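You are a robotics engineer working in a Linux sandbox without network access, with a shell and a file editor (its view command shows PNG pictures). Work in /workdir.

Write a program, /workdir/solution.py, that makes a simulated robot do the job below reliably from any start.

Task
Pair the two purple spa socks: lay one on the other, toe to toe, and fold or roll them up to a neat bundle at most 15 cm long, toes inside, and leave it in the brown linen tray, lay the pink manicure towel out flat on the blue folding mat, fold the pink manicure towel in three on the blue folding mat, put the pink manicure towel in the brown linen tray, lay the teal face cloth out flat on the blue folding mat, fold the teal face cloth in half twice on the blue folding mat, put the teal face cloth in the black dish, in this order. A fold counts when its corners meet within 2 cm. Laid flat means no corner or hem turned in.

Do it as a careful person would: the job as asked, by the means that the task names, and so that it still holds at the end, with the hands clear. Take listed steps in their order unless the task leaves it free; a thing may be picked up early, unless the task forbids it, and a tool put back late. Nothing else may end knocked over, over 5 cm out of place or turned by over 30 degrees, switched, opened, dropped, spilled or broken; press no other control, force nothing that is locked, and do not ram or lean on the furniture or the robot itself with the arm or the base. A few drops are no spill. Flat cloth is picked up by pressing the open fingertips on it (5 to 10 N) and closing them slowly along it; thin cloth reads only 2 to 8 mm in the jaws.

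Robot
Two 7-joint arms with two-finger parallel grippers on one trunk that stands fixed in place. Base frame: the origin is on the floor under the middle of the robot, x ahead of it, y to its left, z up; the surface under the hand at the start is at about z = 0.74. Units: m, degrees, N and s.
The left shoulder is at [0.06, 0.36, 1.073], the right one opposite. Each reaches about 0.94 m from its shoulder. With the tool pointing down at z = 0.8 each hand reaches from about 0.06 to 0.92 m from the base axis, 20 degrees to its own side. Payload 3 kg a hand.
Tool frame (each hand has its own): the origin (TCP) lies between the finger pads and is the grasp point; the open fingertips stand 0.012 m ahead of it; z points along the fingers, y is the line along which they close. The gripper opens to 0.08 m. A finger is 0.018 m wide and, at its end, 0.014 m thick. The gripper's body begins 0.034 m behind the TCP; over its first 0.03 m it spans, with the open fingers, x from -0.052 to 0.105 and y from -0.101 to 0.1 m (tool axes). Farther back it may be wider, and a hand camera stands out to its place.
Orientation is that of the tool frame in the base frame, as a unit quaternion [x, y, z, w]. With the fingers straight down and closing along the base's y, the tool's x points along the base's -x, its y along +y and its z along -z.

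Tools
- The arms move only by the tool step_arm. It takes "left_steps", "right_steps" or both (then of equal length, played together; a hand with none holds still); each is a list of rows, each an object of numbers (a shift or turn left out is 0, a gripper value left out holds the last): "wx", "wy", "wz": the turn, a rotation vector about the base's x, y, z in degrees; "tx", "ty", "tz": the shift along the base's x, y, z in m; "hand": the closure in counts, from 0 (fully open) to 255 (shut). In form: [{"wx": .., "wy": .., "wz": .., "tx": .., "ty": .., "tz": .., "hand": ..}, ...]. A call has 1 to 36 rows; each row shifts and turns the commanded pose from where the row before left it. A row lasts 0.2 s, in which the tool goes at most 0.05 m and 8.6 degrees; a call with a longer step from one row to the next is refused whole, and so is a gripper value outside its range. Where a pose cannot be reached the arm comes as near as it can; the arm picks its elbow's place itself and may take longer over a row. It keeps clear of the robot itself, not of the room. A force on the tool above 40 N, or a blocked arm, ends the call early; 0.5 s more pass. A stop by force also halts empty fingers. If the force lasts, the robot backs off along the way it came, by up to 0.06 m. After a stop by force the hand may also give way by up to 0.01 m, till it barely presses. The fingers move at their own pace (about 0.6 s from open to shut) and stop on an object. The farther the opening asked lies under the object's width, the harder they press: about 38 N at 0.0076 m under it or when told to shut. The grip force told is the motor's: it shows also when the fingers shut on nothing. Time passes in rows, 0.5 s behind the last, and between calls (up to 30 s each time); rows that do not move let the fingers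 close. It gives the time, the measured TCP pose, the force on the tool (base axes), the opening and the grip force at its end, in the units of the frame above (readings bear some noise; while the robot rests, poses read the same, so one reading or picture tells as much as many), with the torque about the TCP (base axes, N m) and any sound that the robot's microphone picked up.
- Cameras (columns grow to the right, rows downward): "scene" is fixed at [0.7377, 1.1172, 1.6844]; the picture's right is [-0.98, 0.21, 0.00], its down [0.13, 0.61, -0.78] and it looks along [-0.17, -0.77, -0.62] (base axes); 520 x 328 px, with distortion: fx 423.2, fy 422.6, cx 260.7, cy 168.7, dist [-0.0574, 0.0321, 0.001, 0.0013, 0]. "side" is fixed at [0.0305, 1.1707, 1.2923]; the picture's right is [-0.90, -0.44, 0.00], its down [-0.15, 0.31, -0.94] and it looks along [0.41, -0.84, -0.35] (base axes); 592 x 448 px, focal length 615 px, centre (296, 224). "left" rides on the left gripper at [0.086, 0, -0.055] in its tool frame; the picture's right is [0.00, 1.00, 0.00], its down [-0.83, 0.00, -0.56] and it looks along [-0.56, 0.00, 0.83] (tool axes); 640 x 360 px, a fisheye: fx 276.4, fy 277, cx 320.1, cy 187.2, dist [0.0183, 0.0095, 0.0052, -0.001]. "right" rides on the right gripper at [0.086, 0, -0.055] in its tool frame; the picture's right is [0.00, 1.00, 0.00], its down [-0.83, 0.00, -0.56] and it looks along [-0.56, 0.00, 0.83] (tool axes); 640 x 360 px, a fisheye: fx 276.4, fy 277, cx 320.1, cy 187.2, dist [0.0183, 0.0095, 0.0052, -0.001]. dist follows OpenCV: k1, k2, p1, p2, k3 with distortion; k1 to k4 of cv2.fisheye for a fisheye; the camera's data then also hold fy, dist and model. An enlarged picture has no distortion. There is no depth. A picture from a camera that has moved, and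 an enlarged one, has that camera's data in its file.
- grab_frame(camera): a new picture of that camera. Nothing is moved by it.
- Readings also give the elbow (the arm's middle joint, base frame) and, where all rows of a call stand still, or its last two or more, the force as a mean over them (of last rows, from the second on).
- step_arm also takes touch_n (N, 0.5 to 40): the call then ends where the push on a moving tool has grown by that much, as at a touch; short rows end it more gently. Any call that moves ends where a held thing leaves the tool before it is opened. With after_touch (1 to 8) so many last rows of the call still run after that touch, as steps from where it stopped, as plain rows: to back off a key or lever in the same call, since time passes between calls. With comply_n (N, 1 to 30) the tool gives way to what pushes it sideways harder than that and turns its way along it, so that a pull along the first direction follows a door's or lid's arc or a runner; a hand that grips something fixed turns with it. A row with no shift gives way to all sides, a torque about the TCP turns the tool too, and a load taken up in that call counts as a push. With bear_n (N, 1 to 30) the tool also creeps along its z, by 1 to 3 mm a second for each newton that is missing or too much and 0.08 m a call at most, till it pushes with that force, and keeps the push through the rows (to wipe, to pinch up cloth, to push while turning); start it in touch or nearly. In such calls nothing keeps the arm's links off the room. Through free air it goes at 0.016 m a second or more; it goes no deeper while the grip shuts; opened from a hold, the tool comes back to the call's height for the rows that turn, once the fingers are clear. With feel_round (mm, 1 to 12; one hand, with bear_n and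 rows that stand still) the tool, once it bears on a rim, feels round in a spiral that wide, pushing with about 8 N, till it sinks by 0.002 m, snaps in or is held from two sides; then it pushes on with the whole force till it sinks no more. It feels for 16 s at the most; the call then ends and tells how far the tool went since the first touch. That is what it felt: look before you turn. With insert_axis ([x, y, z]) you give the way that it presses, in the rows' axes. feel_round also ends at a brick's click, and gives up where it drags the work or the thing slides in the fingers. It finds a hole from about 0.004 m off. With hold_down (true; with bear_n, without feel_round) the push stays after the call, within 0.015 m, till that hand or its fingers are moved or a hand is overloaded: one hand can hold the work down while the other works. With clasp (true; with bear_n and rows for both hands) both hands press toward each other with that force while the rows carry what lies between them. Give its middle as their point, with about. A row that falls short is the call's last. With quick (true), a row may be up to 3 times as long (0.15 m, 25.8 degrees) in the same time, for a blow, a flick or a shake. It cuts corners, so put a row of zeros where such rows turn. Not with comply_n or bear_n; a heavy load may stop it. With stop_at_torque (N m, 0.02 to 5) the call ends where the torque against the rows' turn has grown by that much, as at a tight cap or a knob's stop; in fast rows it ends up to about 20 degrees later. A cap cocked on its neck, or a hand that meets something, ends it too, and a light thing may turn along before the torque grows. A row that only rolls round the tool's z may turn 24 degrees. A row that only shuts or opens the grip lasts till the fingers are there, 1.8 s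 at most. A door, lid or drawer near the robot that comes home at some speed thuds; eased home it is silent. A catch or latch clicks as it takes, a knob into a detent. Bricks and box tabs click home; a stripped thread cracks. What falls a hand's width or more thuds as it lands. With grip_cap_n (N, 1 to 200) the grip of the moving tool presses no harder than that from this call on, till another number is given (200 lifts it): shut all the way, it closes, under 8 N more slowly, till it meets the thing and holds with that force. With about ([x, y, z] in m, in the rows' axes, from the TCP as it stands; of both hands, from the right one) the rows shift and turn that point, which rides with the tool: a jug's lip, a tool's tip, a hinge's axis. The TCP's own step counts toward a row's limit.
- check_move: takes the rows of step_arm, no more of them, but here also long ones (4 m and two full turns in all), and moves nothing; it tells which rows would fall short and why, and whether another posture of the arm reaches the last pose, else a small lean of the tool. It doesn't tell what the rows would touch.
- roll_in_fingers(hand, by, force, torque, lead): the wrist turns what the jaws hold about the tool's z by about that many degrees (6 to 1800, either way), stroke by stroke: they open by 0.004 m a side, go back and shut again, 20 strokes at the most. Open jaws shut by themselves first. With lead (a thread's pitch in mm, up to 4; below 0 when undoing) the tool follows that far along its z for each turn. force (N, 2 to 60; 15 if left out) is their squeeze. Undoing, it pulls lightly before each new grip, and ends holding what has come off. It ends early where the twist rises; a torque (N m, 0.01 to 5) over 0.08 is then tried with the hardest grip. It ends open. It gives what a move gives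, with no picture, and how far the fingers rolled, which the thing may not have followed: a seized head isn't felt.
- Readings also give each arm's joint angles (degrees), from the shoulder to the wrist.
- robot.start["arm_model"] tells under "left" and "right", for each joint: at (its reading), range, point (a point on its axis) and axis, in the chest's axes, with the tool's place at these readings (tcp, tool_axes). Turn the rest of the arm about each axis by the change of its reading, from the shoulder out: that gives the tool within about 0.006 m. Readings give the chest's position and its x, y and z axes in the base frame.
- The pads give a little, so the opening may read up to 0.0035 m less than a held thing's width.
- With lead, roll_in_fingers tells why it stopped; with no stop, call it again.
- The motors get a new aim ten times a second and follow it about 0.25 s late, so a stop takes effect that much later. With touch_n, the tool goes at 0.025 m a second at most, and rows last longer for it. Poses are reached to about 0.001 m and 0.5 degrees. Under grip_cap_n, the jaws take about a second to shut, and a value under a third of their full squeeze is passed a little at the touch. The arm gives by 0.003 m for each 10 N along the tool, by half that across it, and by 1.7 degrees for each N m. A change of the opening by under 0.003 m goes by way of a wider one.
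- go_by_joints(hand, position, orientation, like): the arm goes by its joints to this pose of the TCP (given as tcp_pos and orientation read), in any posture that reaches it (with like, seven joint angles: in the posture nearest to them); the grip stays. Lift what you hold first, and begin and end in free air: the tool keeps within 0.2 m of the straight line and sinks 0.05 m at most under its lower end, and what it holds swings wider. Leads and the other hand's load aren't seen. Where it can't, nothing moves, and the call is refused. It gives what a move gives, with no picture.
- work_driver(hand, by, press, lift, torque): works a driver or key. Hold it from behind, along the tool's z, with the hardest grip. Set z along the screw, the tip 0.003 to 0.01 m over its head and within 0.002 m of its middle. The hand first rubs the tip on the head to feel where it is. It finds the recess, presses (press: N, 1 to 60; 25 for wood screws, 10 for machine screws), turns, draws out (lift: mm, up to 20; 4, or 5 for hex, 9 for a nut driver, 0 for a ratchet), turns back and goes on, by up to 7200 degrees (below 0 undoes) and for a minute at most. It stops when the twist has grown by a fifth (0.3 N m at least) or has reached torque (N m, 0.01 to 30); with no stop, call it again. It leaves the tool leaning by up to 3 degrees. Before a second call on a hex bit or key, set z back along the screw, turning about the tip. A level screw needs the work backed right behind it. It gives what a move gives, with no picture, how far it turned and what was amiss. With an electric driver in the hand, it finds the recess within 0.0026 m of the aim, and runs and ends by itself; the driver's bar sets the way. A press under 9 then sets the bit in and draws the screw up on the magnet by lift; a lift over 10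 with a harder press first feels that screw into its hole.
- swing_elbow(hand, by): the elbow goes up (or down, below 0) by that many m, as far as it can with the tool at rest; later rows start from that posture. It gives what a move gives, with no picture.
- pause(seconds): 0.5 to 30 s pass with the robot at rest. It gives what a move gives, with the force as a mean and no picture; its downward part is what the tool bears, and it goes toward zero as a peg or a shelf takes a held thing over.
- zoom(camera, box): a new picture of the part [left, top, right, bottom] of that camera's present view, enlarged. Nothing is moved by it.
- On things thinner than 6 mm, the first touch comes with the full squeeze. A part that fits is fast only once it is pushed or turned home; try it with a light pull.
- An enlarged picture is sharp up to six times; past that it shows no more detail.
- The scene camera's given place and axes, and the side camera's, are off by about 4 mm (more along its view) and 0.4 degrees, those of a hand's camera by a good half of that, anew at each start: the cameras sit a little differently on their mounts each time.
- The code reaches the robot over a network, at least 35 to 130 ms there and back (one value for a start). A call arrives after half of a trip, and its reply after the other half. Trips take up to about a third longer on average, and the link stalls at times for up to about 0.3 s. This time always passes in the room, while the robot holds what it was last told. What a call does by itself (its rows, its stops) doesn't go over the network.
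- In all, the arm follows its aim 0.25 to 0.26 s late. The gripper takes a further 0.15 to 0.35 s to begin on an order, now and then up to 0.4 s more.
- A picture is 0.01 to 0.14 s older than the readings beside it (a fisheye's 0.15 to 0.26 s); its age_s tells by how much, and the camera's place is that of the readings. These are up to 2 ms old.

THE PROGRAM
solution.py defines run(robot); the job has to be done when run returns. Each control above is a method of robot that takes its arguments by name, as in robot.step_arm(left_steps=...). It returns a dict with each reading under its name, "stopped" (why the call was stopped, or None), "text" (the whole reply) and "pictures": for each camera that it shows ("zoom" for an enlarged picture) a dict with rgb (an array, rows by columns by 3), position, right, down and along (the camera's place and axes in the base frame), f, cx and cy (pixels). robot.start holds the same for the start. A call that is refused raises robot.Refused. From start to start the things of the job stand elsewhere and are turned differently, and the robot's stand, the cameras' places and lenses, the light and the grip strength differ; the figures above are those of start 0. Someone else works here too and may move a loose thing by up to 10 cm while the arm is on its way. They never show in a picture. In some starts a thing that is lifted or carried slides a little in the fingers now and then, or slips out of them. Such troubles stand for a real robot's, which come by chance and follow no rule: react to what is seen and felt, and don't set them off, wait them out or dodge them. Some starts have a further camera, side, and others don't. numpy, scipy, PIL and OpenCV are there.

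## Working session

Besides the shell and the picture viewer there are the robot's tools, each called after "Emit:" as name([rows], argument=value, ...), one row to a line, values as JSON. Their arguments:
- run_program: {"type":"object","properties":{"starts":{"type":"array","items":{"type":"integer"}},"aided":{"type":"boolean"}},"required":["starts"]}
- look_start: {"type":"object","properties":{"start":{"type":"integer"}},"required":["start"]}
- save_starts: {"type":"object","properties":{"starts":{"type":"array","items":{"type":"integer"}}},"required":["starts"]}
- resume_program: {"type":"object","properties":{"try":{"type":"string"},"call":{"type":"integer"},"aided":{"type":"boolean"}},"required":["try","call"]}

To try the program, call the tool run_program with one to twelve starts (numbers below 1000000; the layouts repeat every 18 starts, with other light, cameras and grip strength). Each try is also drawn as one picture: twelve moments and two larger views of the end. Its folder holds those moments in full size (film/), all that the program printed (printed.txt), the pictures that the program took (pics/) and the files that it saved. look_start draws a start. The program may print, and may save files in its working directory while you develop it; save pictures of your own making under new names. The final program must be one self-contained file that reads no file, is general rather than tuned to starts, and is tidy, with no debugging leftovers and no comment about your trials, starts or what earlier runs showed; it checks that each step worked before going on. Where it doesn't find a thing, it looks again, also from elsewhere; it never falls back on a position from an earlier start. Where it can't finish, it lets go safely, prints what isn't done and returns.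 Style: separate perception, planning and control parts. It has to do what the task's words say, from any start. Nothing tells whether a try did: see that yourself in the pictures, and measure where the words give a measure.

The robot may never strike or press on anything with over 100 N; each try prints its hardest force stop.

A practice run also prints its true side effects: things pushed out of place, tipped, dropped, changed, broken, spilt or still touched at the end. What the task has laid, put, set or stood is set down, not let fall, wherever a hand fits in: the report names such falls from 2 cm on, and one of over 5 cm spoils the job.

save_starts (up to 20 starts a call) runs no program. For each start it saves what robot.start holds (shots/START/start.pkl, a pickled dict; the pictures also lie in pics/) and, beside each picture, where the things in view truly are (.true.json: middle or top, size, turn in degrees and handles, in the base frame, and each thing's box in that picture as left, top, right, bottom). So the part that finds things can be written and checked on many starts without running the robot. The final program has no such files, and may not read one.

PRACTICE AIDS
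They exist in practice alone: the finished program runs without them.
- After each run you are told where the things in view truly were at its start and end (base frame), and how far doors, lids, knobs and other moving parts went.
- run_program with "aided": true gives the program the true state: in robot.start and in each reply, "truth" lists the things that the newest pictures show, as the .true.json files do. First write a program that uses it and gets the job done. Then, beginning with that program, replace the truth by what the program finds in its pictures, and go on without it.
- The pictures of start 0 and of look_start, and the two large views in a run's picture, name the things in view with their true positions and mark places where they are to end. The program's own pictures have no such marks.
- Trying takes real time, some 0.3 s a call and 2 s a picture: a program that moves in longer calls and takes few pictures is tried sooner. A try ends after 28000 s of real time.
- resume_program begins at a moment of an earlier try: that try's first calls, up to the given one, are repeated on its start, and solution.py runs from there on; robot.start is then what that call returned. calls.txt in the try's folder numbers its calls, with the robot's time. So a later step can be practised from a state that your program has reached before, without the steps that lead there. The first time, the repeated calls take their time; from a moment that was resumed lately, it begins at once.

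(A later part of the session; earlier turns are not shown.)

```bash
cd /workdir/dev; cat p2_planning.py
```

```text
# ======================================================================== planning

ROW_TIME = 0.2
LONGEST_STRETCH = 0.695
SHORTEST_STRETCH = 0.255
NARROWEST_SPAN = 0.178      # between the two hands
TRAVEL_Z = 0.87             # the hands pass over everything on the table at this height
LAYER = 0.0035              # one thickness of cloth
FLOOR_Z = TABLE_Z + 0.004   # the inside of the tray and of the dish
RIM = 0.008                 # the thickness of their walls
YAW_MIDDLE = {"left": -75.0, "right": 75.0}     # the middle of each wrist's range


@dataclass(frozen=True, eq=False)
class Pose:
    """A hand's place. Yaw is where its back faces (the camera is on the opposite side) and
    the jaws close across that; pitch swings the fingers that way and roll to the left of it."""
    position: np.ndarray
    yaw: float = 0.0
    pitch: float = 0.0
    roll: float = 0.0

    @property
    def rotation(self):
        return (Rotation.from_euler("ZYX", [self.yaw, -self.pitch, self.roll], degrees=True)
                * Rotation.from_quat([0, 1, 0, 0]))

    @staticmethod
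    def of(position, rotation, hand):
        yaw, pitch, roll = (rotation * Rotation.from_quat([0, 1, 0, 0])).as_euler("ZYX", degrees=True)
        return Pose(position, wrap(yaw, YAW_MIDDLE[hand]), -pitch, roll)

    @property
    def xy(self):
        return self.position[:2]

    def shifted(self, by):
        return replace(self, position=self.position + by)

    def raised(self, by):
        return self.shifted([0, 0, by])

    def at_height(self, z):
        return replace(self, position=at(self.position, z))

    def moved_to(self, xy, z=None):
        return replace(self, position=at(xy, self.position[2] if z is None else z))

    def rolled(self, way, by):
        """The pose with the fingers swung along the jaws' line, to the side that lies that way."""
        return replace(self, roll=self.roll + by * np.sign(perp(direction(self.yaw)) @ way))

    def as_vector(self):
        return np.r_[self.position, self.yaw, self.pitch, self.roll]

    def towards(self, other, share):
        v = self.as_vector() + share * (other.as_vector() - self.as_vector())
        return Pose(v[:3], *v[3:])


def interpolate(paths, step, turn=8.2):
    """Cut the hands' paths into equally many rows that keep to the step limits."""
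    count = max(len(path) for path in paths.values())
    ways = {hand: np.array([p.as_vector() for p in path + path[-1:] * (count - len(path))])
            for hand, path in paths.items()}
    effort = np.full(count - 1, 1e-6)
    for way in ways.values():
        legs = np.diff(way, axis=0)
        effort = np.maximum.reduce([effort, np.linalg.norm(legs[:, :3], axis=1) / step,
                                    np.linalg.norm(legs[:, 3:], axis=1) / turn])
    run = np.r_[0, np.cumsum(effort)]
    marks = np.linspace(0, run[-1], int(np.ceil(run[-1])) + 1)[1:]
    return {hand: [Pose(v[:3], *v[3:]) for v in np.array([np.interp(marks, run, column) for column in way.T]).T]
            for hand, way in ways.items()}


def rest_pose(hand, busy=None):
    """Where a hand waits, well aside of the pose at which the other one is busy."""
    aside = 0.46 if busy is None else max(0.46, SIDE[hand] * busy.position[1] + 0.3)
    return Pose(np.array([0.42, aside * SIDE[hand], 1.08]), -30 * SIDE[hand])


def stretch(hand, pose):
    """How far the wrist has to be from the shoulder for this pose."""
    along = pose.rotation.apply([0, 0, 1])
    flange = pose.position - 0.207 * along - SHOULDER[hand]
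    axial = flange @ along
    return float(np.hypot(axial, np.linalg.norm(flange - axial * along) - 0.088))


def within_reach(hand, pose, low_roll=14.0):
    """The pose, with the fingers leaning away from the shoulder or towards it as far as it takes to
    reach it. Near the table they roll by low_roll at most; with 0 they keep their roll. A hand that
    leans away from the other one keeps most of that lean."""
    away, most_back = direction(heading(pose.position - SHOULDER[hand]) - pose.yaw), 6
    if stretch(hand, pose) < SHORTEST_STRETCH:
        away, most_back = -away, 6 if pose.pitch > 2 else 22
        if not low_roll:
            away[0] = np.copysign(max(abs(away[0]), 0.5), away[0])
    most_pitch = max(pose.pitch, np.interp(pose.position[2], [0.78, TRAVEL_Z], [25, 50]))
    most_roll = max(abs(pose.roll), np.interp(pose.position[2], [0.78, TRAVEL_Z], [low_roll, 30]))
    for lean in np.arange(0, 48, 1.5):
        leaning = replace(pose, pitch=min(pose.pitch + max(lean * away[0], -most_back), most_pitch),
                          roll=float(np.clip(pose.roll + lean * away[1] * (low_roll > 0), -most_roll, most_roll)))
        if SHORTEST_STRETCH <= stretch(hand, leaning) <= LONGEST_STRETCH:
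            break
    return leaning


def can_reach(hand, pose):
    return 0.215 < stretch(hand, pose) < LONGEST_STRETCH + 0.005


def clears_wall(pose, mat):
    """Whether the gripper's body keeps off the wall behind the table."""
    body = [(x, y, z) for x in (-0.052, 0.105) for y in (-0.101, 0.101) for z in (-0.034, -0.12)]
    return (pose.position + pose.rotation.apply(body))[:, 0].max() < mat.centre[0] + WALL_BEHIND_MAT - 0.01


def hover(poses, height=0.06):
    return {hand: within_reach(hand, pose.raised(height)) for hand, pose in poses.items()}


def view_poses(hand, target, height, baseline=0.10):
    """Two poses side by side from which a hand's camera looks down on a place past its fingers."""
    for back in np.arange(0, 0.5, 0.02):
        tilted = Pose(np.zeros(3), 0.0, np.degrees(np.arctan2(back, height)) - 22)
        camera = at(target - X * back, TABLE_Z + height) - tilted.rotation.apply(CAMERA_IN_TOOL)
        poses = [replace(tilted, position=camera + [0, y * SIDE[hand], 0]) for y in (baseline, 0)]
        if all(stretch(hand, pose) <= LONGEST_STRETCH for pose in poses):
            break
    return poses


def nearer_hand(xy):
    return "left" if xy[1] > 0 else "right"


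def yaw_for_closing(hand, closing, turn=0.0):
    """The yaw at which the jaws close along a direction, with room for the wrist to turn by that much."""
    return wrap(heading(closing) + 90, (0.8 if abs(turn) > 60 else 0.5) * YAW_MIDDLE[hand] - turn / 2, 180)


@dataclass(frozen=True, eq=False)
class Grip:
    """Where to pinch. The inner finger stays at point while the outer one, which starts an opening
    away in the direction outward, gathers the cloth against it. Scoop leans the outer finger lower;
    to get under a stack of layers it has to stay lower by the stack's height all the way."""
    point: np.ndarray
    outward: np.ndarray
    height: float
    opening: float
    scoop: float = 0.0
    stack: float = 0.0
    force: float = 7.0      # with which the fingertips press on the cloth

    @staticmethod
    def at_edge(edge, outward, height, opening, scoop=3.0, stack=0.0):
        """The grip whose outer finger comes down just outside a point of an edge."""
        return Grip(edge - outward * (opening - 0.005), outward, height, opening, scoop, stack, 9.0 if stack else 7.0)

    def clears(self, container):
        """Whether the fingers keep off a container's rim, and the gripper's body too where it leans over."""
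        line = self.point + np.outer(np.linspace(-0.007, self.opening + (0.08 if self.stack else 0.007), 20), self.outward)
        return np.abs(container.clearance(line) - RIM / 2).min() > 0.018

    def pose(self, hand, yaw, pitch=0.0):
        place = at(self.point + self.outward * self.opening / 2, self.height + FINGERTIP + 0.006)
        poses = [within_reach(hand, Pose(place, yaw, pitch).rolled(-self.outward, scoop), 0.0)
                 for scoop in (self.scoop, 0.0, 4.0, -4.0)]
        return next((pose for pose in poses if can_reach(hand, pose)), poses[0])

    def pose_for(self, hand, turn=0.0):
        return self.pose(hand, yaw_for_closing(hand, self.outward, turn))

    def closing(self, start, opening):
        """The poses and openings through which a hand shuts. On a stack it leans over about its inner fingertip."""
        if not self.stack:
            shares = np.linspace(0, 1, int(self.opening / 0.008) + 1)[1:]
            return [(start.shifted(at(-self.outward * share * (opening - 0.004) / 2, 0)), opening * (1 - share))
                    for share in shares]
        inner = -np.sign(start.rotation.apply([0, 1, 0]) @ at(self.outward, 0))
        pivot, stages = start.position + start.rotation.apply([0, inner * opening / 2, FINGERTIP]), []
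        for width in np.linspace(opening, 0.012, 11)[1:]:
            lean = min(20.0, np.degrees(np.arcsin(self.stack / (width + FINGER_THICKNESS))))
            pose = start.rolled(-self.outward, max(0.0, lean - abs(start.roll)))
            stages.append((replace(pose, position=pivot - pose.rotation.apply([0, inner * width / 2, FINGERTIP])), width))
        return stages + [(stages[-1][0], 0.0)]


def corner_grip(cloth, corner, outward, opening):
    """The grip nearest a corner that has cloth all the way from the inner finger to the outer one."""
    steps = np.arange(-0.09, 0.091, 0.002)
    offsets = np.array(np.meshgrid(steps, steps)).reshape(2, -1).T
    middles = corner.on_map + offsets[np.argsort(np.linalg.norm(offsets, axis=1))]
    spots = [outward * a + perp(outward) * b
             for a in (-opening / 2 - 0.009, 0, opening / 2 - 0.008) for b in (-0.009, 0.009)]
    middle = middles[np.argmax(sum(cloth.shape.grid.sample(cloth.shape.mask, middles + spot) for spot in spots))]
    heights = [cloth.height_near(middle + outward * a * (opening / 2 + 0.007)) for a in (-1, 0, 1)]
    point = cloth.true_place(middle, np.median(heights)) - outward * opening / 2
    scoop = float(np.interp(heights[0] - heights[2], [0.003, 0.018], [0, 8]))
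    return Grip(point, outward, max(np.median(heights), MAT_Z + LAYER), opening, scoop)


def hem_grips(cloth, a, b):
    """The grips at two corners, both gathering from the hem between them."""
    across = perp(unit(b.point - a.point))
    outward = -across * np.sign(across @ (cloth.shape.middle - a.point))
    return [corner_grip(cloth, corner, outward, 0.055) for corner in (a, b)]


def top_grip(cloth, place, outward):
    """A grip on the top layer of a cloth."""
    top = cloth.height_near(place, 0.02)
    return Grip(cloth.true_place(place, top) - outward * 0.02, outward, top, 0.045, force=2.5)


def top_grips(cloth, shape, chance):
    """Grips on the top layer of a cloth, here and there inside a shape."""
    return [top_grip(cloth, place, direction(chance.uniform(0, 360))) for place in chance.choice(shape.core, 12)]


def unfurling_grips(cloth, corners, chance):
    """Grips by which to lift a cloth so that it falls open: near these corners, the best first, or on its top."""
    grips = []
    for corner in sorted(corners, key=lambda corner: -rate_corner(corner) - 0.2 * chance.random()):
        grip = corner_grip(cloth, corner, -corner.inward, 0.06)
        grips.append(replace(grip, point=grip.point + corner.inward * chance.uniform(0.012, 0.025)))
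    return grips + top_grips(cloth, cloth.shape, chance)


def hem_pulls(outline, way, by):
    """Where to press on the hem that faces that way, and how to draw it outward by that much."""
    a, b, c, d = outline.facing(way)
    outward, inset = unit(a + b - c - d), unit(b - a) * 0.03
    return {Grip(point - outward * 0.05, outward, MAT_Z + LAYER, 0.02): outward * by for point in (a + inset, b - inset)}


def trail(end, way, hang, surface, drag=0.03):
    """Places of a hand that lays a hanging cloth down so that it trails behind, moving that way."""
    return [at(end - way * (hang + drag + 0.02), surface + hang + 0.04),
            at(end - way * (hang + drag - 0.035), surface + hang - 0.03),
            at(end - way * (0.03 + drag), surface + 0.052),
            at(end, surface + FINGERTIP + 0.028)]


def fold_arc(hand, start, end):
    """Poses that carry an edge up and over, low enough not to drag the part that stays."""
    width = dist(start.position, end.position)
    return [within_reach(hand, start.towards(end, share).raised(rise * width), 6.0)
            for share, rise in ((0.06, 0.09), (0.25, 0.23), (0.5, 0.33), (0.75, 0.25), (0.94, 0.09), (1.0, 0.0))]


def outward_lean(yaw, span):
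    """How far two hands that stand back to back must lean apart to keep the arms clear."""
    return max(22 * min(1.0, abs(wrap(yaw + 90, 0, 180)) / 60), float(np.interp(span, [0.145, 0.235], [22, 0])))


def hand_pair(middle, span, yaw, way=X, roll=0.0):
    """Both hands back to back; yaw is the heading from the left hand to the right one."""
    half, lean = at(direction(yaw), 0) * span / 2, outward_lean(yaw, span)
    return {"left": within_reach("left", Pose(middle - half, yaw, lean).rolled(way, roll)),
            "right": within_reach("right", Pose(middle + half, yaw + 180, lean).rolled(way, roll))}


def single_options(grip):
    """The ways to take a grip with one hand, as grips and poses, the nearer hand first."""
    nearer = nearer_hand(grip.point)
    return [({hand: grip}, {hand: grip.pose_for(hand)}) for hand in (nearer, OTHER[nearer])]


def pair_options(first, second):
    """The ways to share two grips between the hands, as grips and poses, the easier way first."""
    options = []
    for left, right in ((first, second), (second, first)):
        yaw = wrap(heading(right.point - left.point), -90)
        lean = outward_lean(yaw, dist(left.point, right.point))
        poses = {"left": left.pose("left", yaw, lean), "right": right.pose("right", yaw + 180, lean)}
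        is_roomy = abs(yaw + 90) < 128 and dist(left.point, right.point) > NARROWEST_SPAN
        if is_roomy and all(can_reach(hand, pose) for hand, pose in poses.items()):
            effort = max(abs(stretch(hand, Pose(p.position, p.yaw, lean)) - 0.45) for hand, p in poses.items())
            options.append((effort + abs(yaw + 90) / 300, {"left": left, "right": right}, poses))
    return [option[1:] for option in sorted(options, key=lambda option: option[0])]


def pinched(grips, poses):
    """Where the hands may get to as they pinch, with a margin towards one another."""
    middle = np.mean([pose.xy for pose in poses.values()], 0)
    return {hand: within_reach(hand, pose.moved_to(grips[hand].point + unit(middle - pose.xy) * 0.01, MAT_Z + FINGERTIP))
            for hand, pose in poses.items()}


def by_hand(stages):
    """A list of poses for both hands as a path for each."""
    return {hand: [stage[hand] for stage in stages] for hand in stages[0]}


def sock_swing(hand, start, end, anchor, bulge):
    """Poses that lift one end of a sock while the other stays at anchor, swing it out towards bulge so
    that the heel comes down on that side, and lay it at end."""
    lift, length = 0.22, dist(start.xy, anchor)
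    slack = min(0.99, (length - lift + 0.025) / length)
    stops = ((start, slack, lift, 0.3, 0), (end, slack, lift, 1, 0.096),
             (end, 0.84, 0.08, 1, 0.12), (end, 0.96, 0.035, 1, 0.042))
    return [within_reach(hand, start.towards(end, done).moved_to(anchor + (over.xy - anchor) * share + bulge * out,
                                                                   TABLE_Z + FINGERTIP + height))
            for over, share, height, done, out in stops] + [within_reach(hand, end, 6.0)]


def rate_corner(corner):
    """How good a corner is to lift the cloth by."""
    return corner.likeness + 0.2 * (corner.angle < 110) - 4 * max(0, corner.point[0] - 0.74)


def rate_hems(shape, corners, linen):
    """Pairs of corners within reach of both hands, with the chance that they lie on one hem. On a cloth that
    is half open the hems lie straight, so two corners whose edges do not aim at each other are opposite ones."""
    cells = shape.points[::50]
    unaimed = np.interp(shape.area / linen.area, [0.46, 0.52], [0.4, 0.05])
    rated = []
    for a, b in combinations(corners, 2):
        span = b.point - a.point
        length = np.linalg.norm(span)
        if not 0.16 < length < linen.length + 0.02 or max(a.point[0], b.point[0]) > 0.76:
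            continue
        aim_a, aim_b = (np.exp(-(min(abs(turn_between(edge, towards)) for edge in corner.edges) / 16) ** 2)
                        for corner, towards in ((a, span), (b, -span)))
        both = a.likeness * b.likeness * (unaimed + (1 - unaimed) * (aim_a + aim_b) / 2)
        one = max(a.likeness * aim_a, b.likeness * aim_b) * min(1.0, length / linen.width) ** 2
        straight = aim_a * aim_b * min(1.0, length / linen.width) ** 2
        one_sided = np.clip(abs(np.mean(cross(span, cells - a.on_map) > 0) - 0.5) / 0.3 - 0.5, 0.05, 1)
        easy_to_lay = 1.4 if length > linen.width + 0.04 else 1.0
        rated.append(((both + 0.22 * one + 0.03 * straight) * one_sided * easy_to_lay, a, b))
    return rated


def place_on_mat(mat, linen):
    """Where to lay a cloth: well on the mat, and as far from the shoulders and the tray as that allows."""
    slack = np.array([mat.width - linen.width, mat.length - linen.length]) / 2 - 0.027
    return mat.centre + np.clip(np.array([0.55, linen.length / 2 - 0.13]) - mat.centre, -slack, slack)


def laying_options(linen, place, middle, yaw, span, side, bite):
    """Ways for two hands that hold a hem to lay the cloth out at place, the best first: the direction
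    in which they move, the stages that swing them round, and those that lay it down."""
    by_short_hem = linen.length > linen.width > span
    size = linen.length if by_short_hem else linen.width
    hang = size - bite + 0.008
    across = sorted((-180, 0), key=lambda goal: abs(goal - yaw))
    goals = across + [-90] if by_short_hem else [-90] + across * (linen.length == linen.width)
    for goal in goals:
        way = perp(direction(goal)) * side
        stops = trail(place + way * (hang - size / 2 + 0.01), way, hang, MAT_Z, 0.025)
        swing = [hand_pair(middle + (stops[0] - middle) * share, span - 0.006, yaw + (goal - yaw) * share)
                 for share in (0.2, 0.4, 0.6, 0.8, 1.0)]
        laying = [hand_pair(stop, span - 0.003, goal, way, roll) for stop, roll in zip(stops[1:], (0, 0, 18))]
        yield way, swing, laying


@dataclass(frozen=True, eq=False)
class Fold:
    """The side that faces way is laid over that share of the cloth."""
    way: np.ndarray
    share: float
    layers: int             # how many the flap has; a flap of one layer takes both hands
    top: float              # how far over the mat the fingertips let go of it
    beyond: tuple = (0, 0)  # where its two corners are to lie, from the exact places: further on,
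    aside: float = 0.0      # and to the left of the way
    lead: float = 0.0       # how much further the hands go, as the flap falls back a little
    spread: tuple = (0, 0)  # how far apart the layers' corners lie even then, along the way and aside

    def goals(self, outline):
        """Where the two corners of the flap are to lie."""
        a, b, c, d = outline.facing(self.way)
        exact = np.array([a + (d - a) * self.share, b + (c - b) * self.share])
        return exact + np.outer(self.beyond, unit(c + d - a - b)) + unit(b - a) * self.aside

    def errors(self, ends, goals, outline):
        """How far each corner of the flap lies from its goal: further on, and aside. Lower layers that show
        beyond the flap count rather than the goal, since the whole cloth may have slid. Aside the flap is
        taken as a whole; of a double one, only the first end has corners of the cloth."""
        aside = unit(goals[1] - goals[0])
        errors = (ends - goals) @ np.c_[perp(aside), aside]
        if self.share == 1:
            inside = (outline.facing(self.way)[[3, 2]] - ends) @ perp(aside)
            errors[:, 0] = np.where(inside > 0.006 * self.layers, -inside - self.beyond, errors[:, 0])
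        errors[:, 1] = errors[:, 1].mean() if self.layers == 1 else errors[0, 1]
        return errors

    def gap(self, errors):
        """How far apart corners that should meet may be with these errors."""
        return np.linalg.norm(np.abs(errors) + self.spread, axis=1).max()

    def mendable(self, errors):
        """The part of the errors that drawing the flap undoes. Pushed back, or drawn aside
        if it is double, it would take the layers under it along."""
        return np.c_[np.minimum(errors[:, 0], 0), errors[:, 1] * (self.layers == 1)]

    def lanes(self, ends, inset):
        """The points between two ends at which the hands work."""
        step = unit(ends[1] - ends[0]) * inset
        return [ends[0] + step, ends[1] - step] if self.layers == 1 else [ends.mean(0)]

    def moves(self, outline):
        """Each grip, with the place to which its point goes."""
        corners = outline.facing(self.way)
        outward, moves = unit(corners[:2].sum(0) - corners[2:].sum(0)), {}
        for edge, goal in zip(self.lanes(corners[:2], 0.016), self.lanes(self.goals(outline), 0.016)):
            grip = Grip.at_edge(edge, outward, MAT_Z + LAYER + 0.0115 * (self.layers - 1), 0.045, 3.0 * self.layers)
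            moves[grip] = goal + outward * (dist(edge, grip.point) - self.lead)
        return moves

    def nudges(self, ends, errors):
        """Where to press on a flap whose corners lie at ends and how to draw it to undo these errors, and by
        how much a hand that does so alone has to turn."""
        aside = unit(ends[1] - ends[0])
        grips = [Grip(lane - perp(aside) * 0.02, -perp(aside), MAT_Z + 0.6 * self.top, 0.05)
                 for lane in self.lanes(ends, 0.025)]
        pulls = -errors * [1.1, 1.25] @ np.array([perp(aside), aside])
        if len(grips) == 1:
            return {grips[0]: pulls.mean(0)}, heading([dist(*ends), errors[0, 0] - errors[1, 0]])
        return dict(zip(grips, pulls)), 0.0

    def sides_after(self, outline):
        """The lengths that the outline's sides should have after the fold, beginning with the fold line."""
        return Outline(outline.facing(self.way), 0).sides * np.array([1, 1 - self.share / 2] * 2)

    def misfit(self, before, after):
        """How far the outline after the fold is from what it should be."""
        return max(np.abs(Outline(after.facing(self.way), 0).sides - self.sides_after(before)).max(), after.stray)


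# The towel's last flap falls back a little as it is towed. The inner layer of a double fold takes the shorter
# way round and comes out ahead of the outer one, so the face cloth's first flap is laid a little aside.
TOWEL_FOLDS = (Fold(Y, 2 / 3, 1, 0.013, beyond=(-0.006, -0.006), spread=(0.004, 0)),
               Fold(-Y, 1.0, 1, 0.023, beyond=(0.003, 0.003), aside=-0.002, lead=0.004))
FACE_CLOTH_FOLDS = (Fold(-Y, 1.0, 1, 0.013, beyond=(-0.001, -0.001), aside=0.011, lead=0.003, spread=(0.002, 0.01)),
                    Fold(-X, 1.0, 2, 0.028, beyond=(-0.009, -0.002), lead=0.004, spread=((0.008, 0.001), (0.002, 0))))


@dataclass(frozen=True, eq=False)
class Tow:
    """How a folded cloth is towed into its container by one raised end. That end lies across the
    last fold, which would roll if it were gripped."""
    container: Thing
    lead: np.ndarray    # the way that end faces on the mat
    bite: float         # the jaws' opening as they come down on it
    scoop: float
    stack: float
    height: float       # of the fingertips over the mat on the way
    last_height: float  # and over the container's floor when they let go
    length: float       # how far behind the hand the cloth bears on the table
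    beyond: float       # how much further the hand goes, as the cloth falls back

    def grip(self, outline, lead):
        """The grip on the end that faces lead."""
        a, b, c, d = outline.facing(lead)
        return Grip.at_edge((a + b) / 2, unit(a + b - c - d), MAT_Z + 0.022, self.bite, self.scoop, self.stack)

    def berth(self, shape, mat):
        """Where the cloth is to lie in the container, the way it comes in, and the places it passes on its way there."""
        if self.container is TRAY:
            _, goal, way = tray_halves(shape)
            return goal, way, [goal - way * 0.16 + X * 0.02]
        way = shape.side_towards(direction(-65))[0]
        gate = shape.centre - way * 0.115
        past_tray = np.maximum(gate + [-0.015, 0.10], mat.centre + [0.19, -0.11])
        return shape.centre, way, [past_tray, gate]

    def approach(self, hand, start, outward, stops):
        """Poses that raise the end and tow it through some places, the hand turning as the cloth does."""
        first = start.moved_to(start.xy - outward * self.height / 3.5, MAT_Z + FINGERTIP + self.height)
        tail, poses = first.xy - outward * self.length, [first]
        for before, after in zip([first.xy] + stops, stops):
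            for place in np.linspace(before, after, int(dist(before, after) / 0.04) + 2)[1:]:
                tail = place + unit(tail - place) * self.length
                poses.append(Pose(at(place, first.position[2]), first.yaw + turn_between(outward, place - tail)))
        return [within_reach(hand, pose, 6.0) for pose in poses]

    def landing(self, hand, end, way, yaw):
        """Poses that bring the held end in that way and lower it at end."""
        last = Pose(at(end + way * self.beyond, FLOOR_Z + FINGERTIP + self.last_height), yaw)
        above = last.moved_to(last.xy - way * 0.05, MAT_Z + FINGERTIP + self.height)
        return [within_reach(hand, pose, 6.0) for pose in (above, last)]


TOWEL_TOW = Tow(TRAY, X, bite=0.06, scoop=3.0, stack=0.0,
                height=0.075, last_height=0.034, length=0.14, beyond=0.008)
FACE_CLOTH_TOW = Tow(DISH, -Y, bite=0.066, scoop=8.0, stack=0.014,
                     height=0.06, last_height=0.028, length=0.08, beyond=0.003)


def sock_hand(place, mat):
    """The hand that works on socks at a place: the left one, except beyond the mat."""
    return "left" if place[1] > mat.centre[1] - mat.length / 2 else "right"


def lies_handy(sock, mat):
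    """Whether a sock can be worked on where it lies: left of the mat's middle, with its toe towards the robot."""
    return sock.foot @ X < -0.5 and sock.heel[1] > mat.centre[1] + mat.length / 4


def sock_grips(cloth, shape, other, chance):
    """Grips by which to lift the sock that a shape shows, the best first. That is its toe if it can be told, or else
    the end far from the robot, or far from the other sock if it lies over that. Of a heap the top alone is taken."""
    sock, tops = fit_sock(shape), top_grips(cloth, shape, chance)
    is_free = shape.area > 0.9 * cloth.shape.area or (shape.length > 0.28 and shape.area > 0.016)
    ends = [loose_end(shape, place) for place in shape.middle + chance.normal(0, 0.04, (4, 2))]
    if is_free and shape.length < 0.25:
        tops += [top_grip(cloth, tip - outward * 0.045, outward) for tip, outward in ends * 5]
        return [replace(grip, force=chance.uniform(3.5, 7.0)) for grip in chance.permutation(tops)]
    ends.insert(0, (sock.toe, sock.foot) if sock else loose_end(shape, shape.middle - X if is_free else other))
    return [Grip.at_edge(tip, outward, max(cloth.height_near(tip - outward * 0.03), TABLE_Z + LAYER), 0.055)
            for tip, outward in ends] + tops


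def sock_lane(hand, mat, other):
    """Where to lay the held end of a sock, clear of the place of the other sock, and the way to trail it there.
    The right hand lays it on the mat for the left one."""
    if hand == "right":
        return mat.centre + Y * 0.15, Y
    lanes = [np.array([max(mat.centre[0] - 0.1, 0.355), mat.centre[1] + aside]) for aside in (0.36, 0.5)]
    return max(lanes, key=lambda lane: abs(lane[1] - other[1])), -X


def tray_halves(tray):
    """The middles of the tray's near half and far half, and the way along them away from the mat."""
    outward, half = tray.side_towards(X)
    return tray.centre - outward * (half / 2 - 0.003), tray.centre + outward * (half / 2 - 0.011), tray.side_towards(-Y)[0]


def bundle_grip(cloth, spine):
    """A grip that gets under the bundle at its last fold, which faces the way spine."""
    points = cloth.surface[:, :2]
    middle = points.mean(0)
    edge = middle + spine * np.percentile((points - middle) @ spine, 99)
    return Grip.at_edge(edge, spine, TABLE_Z + 0.025, 0.062, 8.0, 0.01)


def bundle_route(grip, tray, mat):
    """The hand that takes the bundle, where it brings it, and whether that is in the tray.
    If not, it is a place on the bare table beside the mat that both hands reach."""
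    near, _, way = tray_halves(tray)
    if dist(grip.point, SHOULDER["right"][:2]) < 0.8 and can_reach("right", grip.pose_for("right")):
        return "right", near - way * 0.02, True
    beside_mat = min(mat.centre[1] + mat.length / 2 + 0.06, grip.point[1] - 0.07)
    return "left", np.array([mat.centre[0] - 0.085, beside_mat]), False


def bundle_landing(place, way, yaw):
    """Poses that set the bundle down while moving that way, so that what hangs from the fingers trails behind."""
    return [Pose(at(place - way * back, FLOOR_Z + FINGERTIP + height), yaw) for back, height in ((0.045, 0.078), (0, 0.022))]
```

View /workdir/v/b.png

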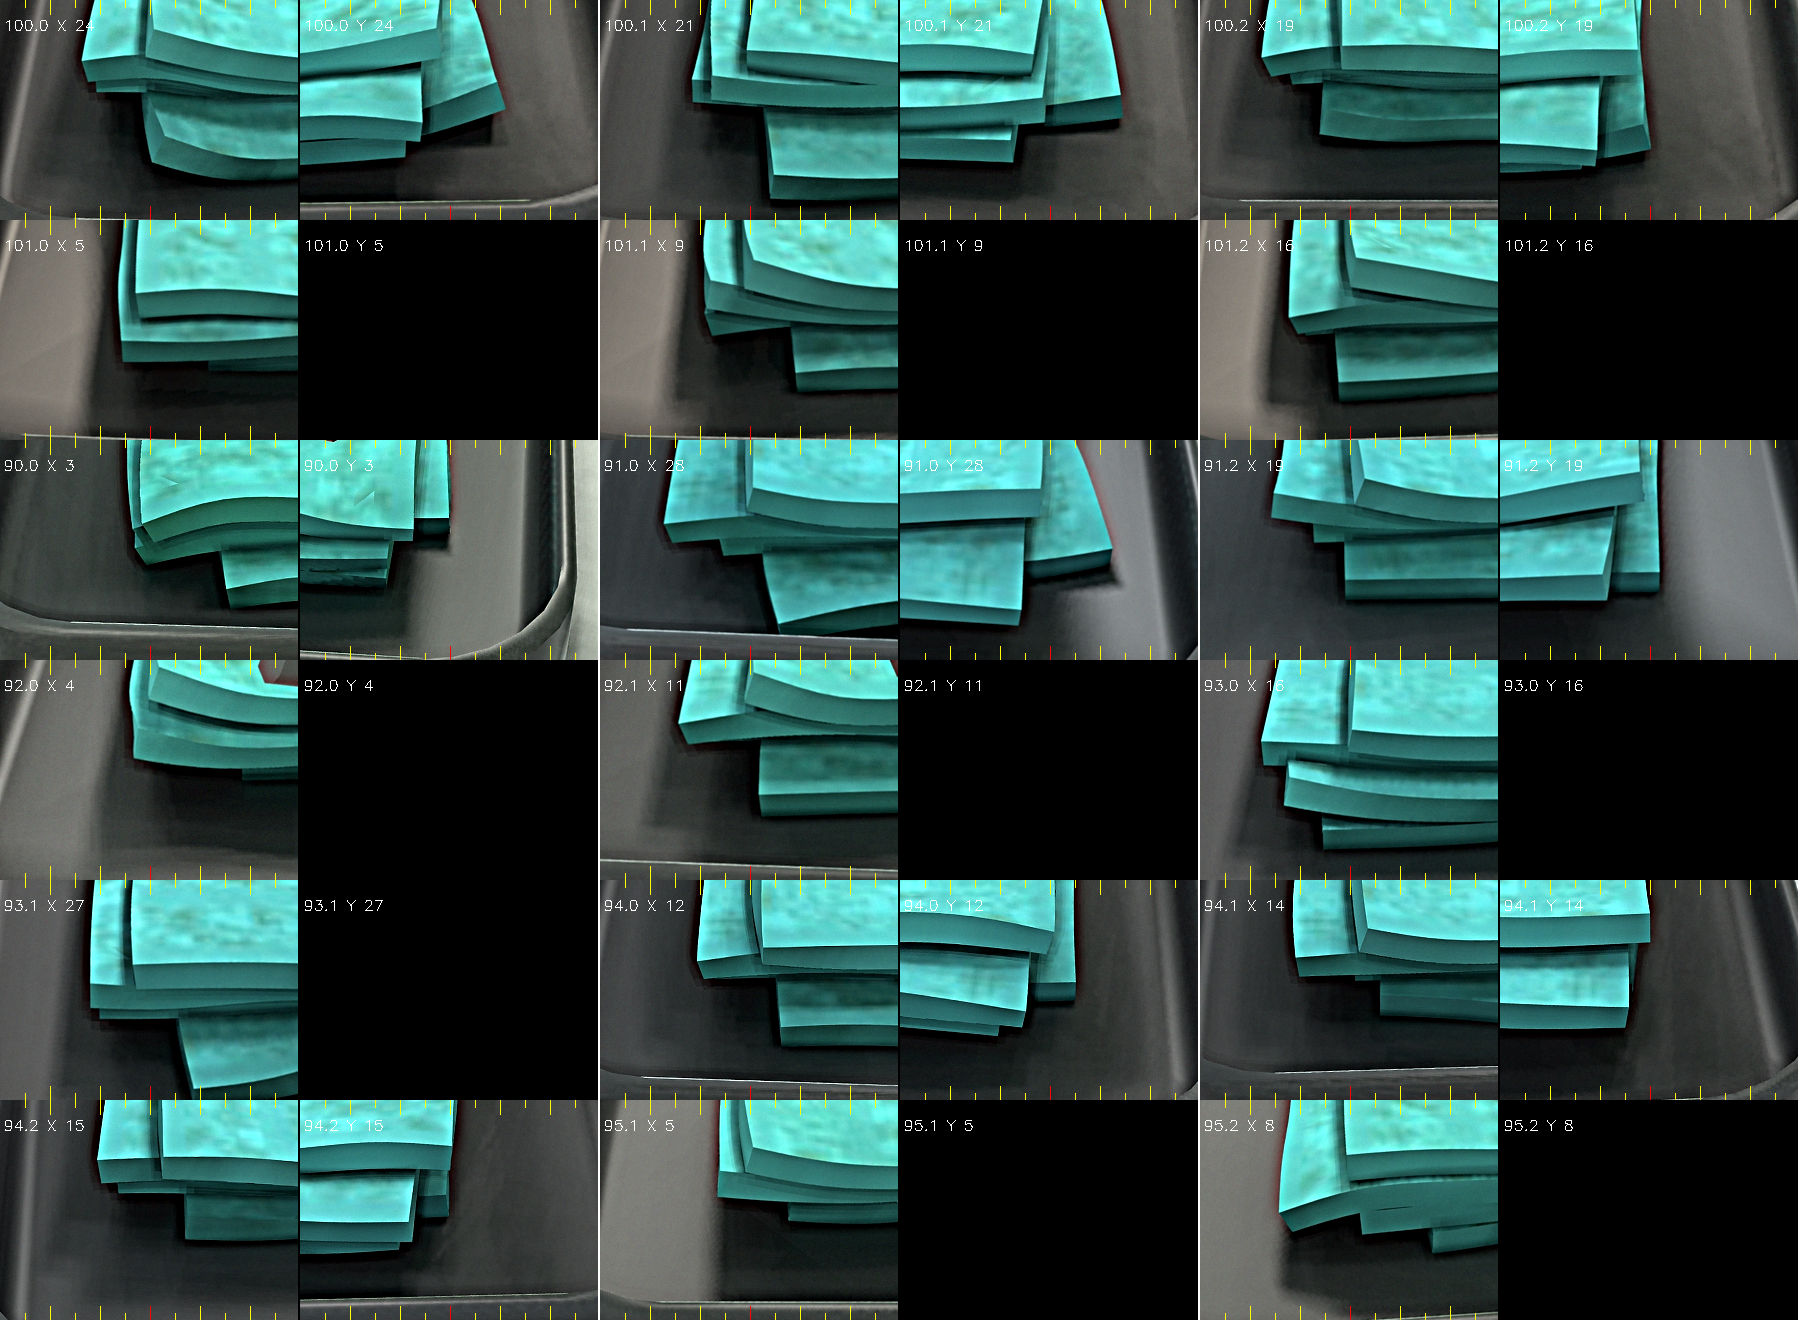

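```bash
cd /workdir; cat dev/t63.py; cat dev/r19.py; python3 dev/t63.py mat 0 18 a; python3 dev/t63.py mat 18 36 c; python3 dev/t63.py dish 18 36 d; ls v
```

```text
import sys,glob,pickle,re; sys.path.insert(0,'/workdir/dev_022')
from solution import *
which=sys.argv[1]; lo,hi=int(sys.argv[2]),int(sys.argv[3]); cases=[]
for run in sorted(glob.glob('/workdir/runs/024_*')):
    for l in open(run+'/log.txt'):
        m=re.search(r'CYCLE (\d+)',l)
        if m: cyc=m.group(1)
        m=re.search(r'INSPECT (\w+) spread ([\d.]+)',l)
        if m and m.group(1)==which: cases.append([run.split('start')[1]+'.'+cyc,float(m.group(2)),{}])
        m=re.search(r'SIDE (\w+)_along(\w) (\d+)',l)
        if m and m.group(1)==which: cases[-1][2][m.group(2)]=run+'/d%03d_side.pkl'%int(m.group(3))
print(len(cases)); ims=[]; K=5; W,H=60*K,44*K
for name,sp,fs in cases[lo:hi]:
    for ax in 'XY':
        im=np.zeros((H,W,3),np.uint8)
        if ax in fs:
            with open(fs[ax],'rb') as h: p,c,u,_=pickle.load(h)
            P=at(c,0.756); right=at(perp(u),0); d=unit(P-p['position']); down=unit(np.cross(d,right))
            r,q=np.indices((H,W)); pts=P+right*((q-W/2)/K/1000)[...,None]+down*((r-H/2)/K/1000)[...,None]
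            a,b=project(p,pts); im=cv2.remap(p['rgb'],a.astype(np.float32),b.astype(np.float32),cv2.INTER_CUBIC)
            im=np.clip(im.astype(np.float32)*235/np.percentile(im,99.5),0,255); im=np.clip(im+1.0*(im-cv2.GaussianBlur(im,(0,0),6)),0,255).astype(np.uint8)
            for k in range(-25,26,5): cv2.line(im,(W//2+k*K,0),(W//2+k*K,14 if k%10==0 else 7),(255,255,0),1); cv2.line(im,(W//2+k*K,H),(W//2+k*K,H-(14 if k%10==0 else 7)),(255,0,0) if k==0 else (255,255,0),1)
        cv2.putText(im,'%s %s %d'%(name,ax,sp*1000),(3,30),0,0.5,(255,255,255),1); im[:,-2:]=255*(ax=='Y'); ims.append(im)
C=6; ims+=[ims[0]*0]*(-len(ims)%C); cv2.imwrite('/workdir/v/%s.png'%sys.argv[4],np.vstack([np.hstack(ims[i:i+C]) for i in range(0,len(ims),C)])[...,::-1])
_w=Task.watch
def _watch(self):
    if time.time()-_D['t0']>4300: raise Unfinished('time cap')
    if self.thing is SOCKS and self.arms.state['clock']>480: raise Unfinished('sock cap')
    return _w(self)
Task.watch=_watch
_carry=Arms.carry
def _c(self,paths,speed,settle=0):
    if V.pop('swing',0):
        V['n']=V.get('n',0)+1
        if V['slip'] and V['n']==V['slip'][0]:
            self.move({h:p[:V['slip'][1]] for h,p in paths.items()},speed,within=0.05); self._step({h:[{'hand':100}]*2 for h in paths}); note('SLIP',V['slip'])
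            self.set_down(list(paths)); return False
    return _carry(self,paths,speed,settle)
Arms.carry=_c
_sw=sock_swing
def sock_swing(*a):
    V['swing']=1; return _sw(*a)
def side_view(t,corner,u,label,back,up):
    arms,eyes=t.arms,t.eyes; P=at(corner,0.754); hand=nearer_hand(corner+Y*0.1); cam=P+at(u*back,up); n=0
    for yaw in sorted(np.arange(-150,151,10)+YAW_MIDDLE[hand],key=lambda y:abs(wrap(y-heading(-u)))):
        q=Pose(np.zeros(3),float(yaw)); q=within_reach(hand,replace(q,position=cam-q.rotation.apply(CAMERA_IN_TOOL)))
        ax=q.rotation.apply(CAMERA_AXES_IN_TOOL); lens=dict(eyes.lenses[hand],position=q.position+q.rotation.apply(CAMERA_IN_TOOL),right=ax[0],down=ax[1],along=ax[2])
        pts=np.array([P+at(u*a+perp(u)*b,0) for a in (-.035,.03) for b in (-.04,.04)]); uu,vv=project(lens,P)
        if not (can_reach(hand,q) and clears_wall(q,eyes.mat) and 50<uu<590 and 30<vv<340 and clear_of_fingers(lens,P,True)): continue
        n+=1
        if n>3: break
        if not arms.can_follow(arms.route({hand:q})): continue
        eyes._go_and_look(hand,q); p=eyes._close_picture(hand,pts)
        dump('side',(p,corner,u,label)); note('SIDE',label,_D['lastd']); return
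    note('SIDE none',label)
def inspect(t,turn,label):
    cloth,fold=t.cloths[0],t.folds[-1]; way=turned(fold.way,turn); now=Outline(cloth.outline.facing(way),0)
    ends=t.weave.flap_ends(cloth,fold.way,0.5,now.corners[[3,2]])
    if ends is None: note('INSPECT',label,None); return False
    note('INSPECT',label,'spread %.4f'%cloth.spread_at(now.corners[3],now.outward_at(3),ends[0]),'turn',round(turn),'ends',ends.round(4).tolist(),'corners',now.corners.round(4).tolist(),'stray %.4f'%cloth.outline.stray)
    ux=unit(now.corners[3]-now.corners[0]); uy=unit(now.corners[3]-now.corners[2]); back,up=(0.165,0.12) if label=='mat' else (0.125,0.125)
    side_view(t,ends[0],perp(ux)*np.sign(perp(ux)@uy),label+'_alongX',back,up)
    side_view(t,ends[0],perp(uy)*np.sign(perp(uy)@ux),label+'_alongY',back,up)
    return True
def run(robot):
    s=startno(); k=[99,97,96,90,91,92,93,94,95,98,100,101].index(s) if s>89 else 1
    V['slip']=None if k==0 else (1+k%2,1+(k//2)%3)
    arms=Arms(robot); eyes=Eyes(robot,arms)
    try:
        eyes.find_mat(); socks=SockTask(arms,eyes)
        pair=socks.pair_up(); note('PAIRED'); note('BUNDLED',socks.fold_toes_in(pair) and socks.fold_up(pair.leg))
    except Exception: note(traceback.format_exc())
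    try:
        t=LinenTask(arms,eyes,FACE_CLOTH,FACE_CLOTH_FOLDS,FACE_CLOTH_TOW)
        for cycle in range(9):
            if time.time()-_D['t0']>3700: break
            note('CYCLE',cycle); t.weave=Weave(t.lay_flat()); note('FLAT',_D['lastd'])
            if not t.fold(t.folds[0]): continue
            note('HALF',_D['lastd']); note('SECOND',t.fold(t.folds[1]),_D['lastd'])
            if not inspect(t,0.0,'mat'): continue
            dish=eyes.locate(DISH); turn=t.tow_in(dish,t.tow.lead); tag('stowed'); t.watch(); note('TOWED',dish.contains(t.cloths[0]),_D['lastd'])
            inspect(t,turn,'dish')
    except Exception: note(traceback.format_exc())
    arms.finish(); note('END')
32
32
31
a.png
b.png
c.png
d.png
pink.png
scenes0.png
scenes1.png
teal.png
```

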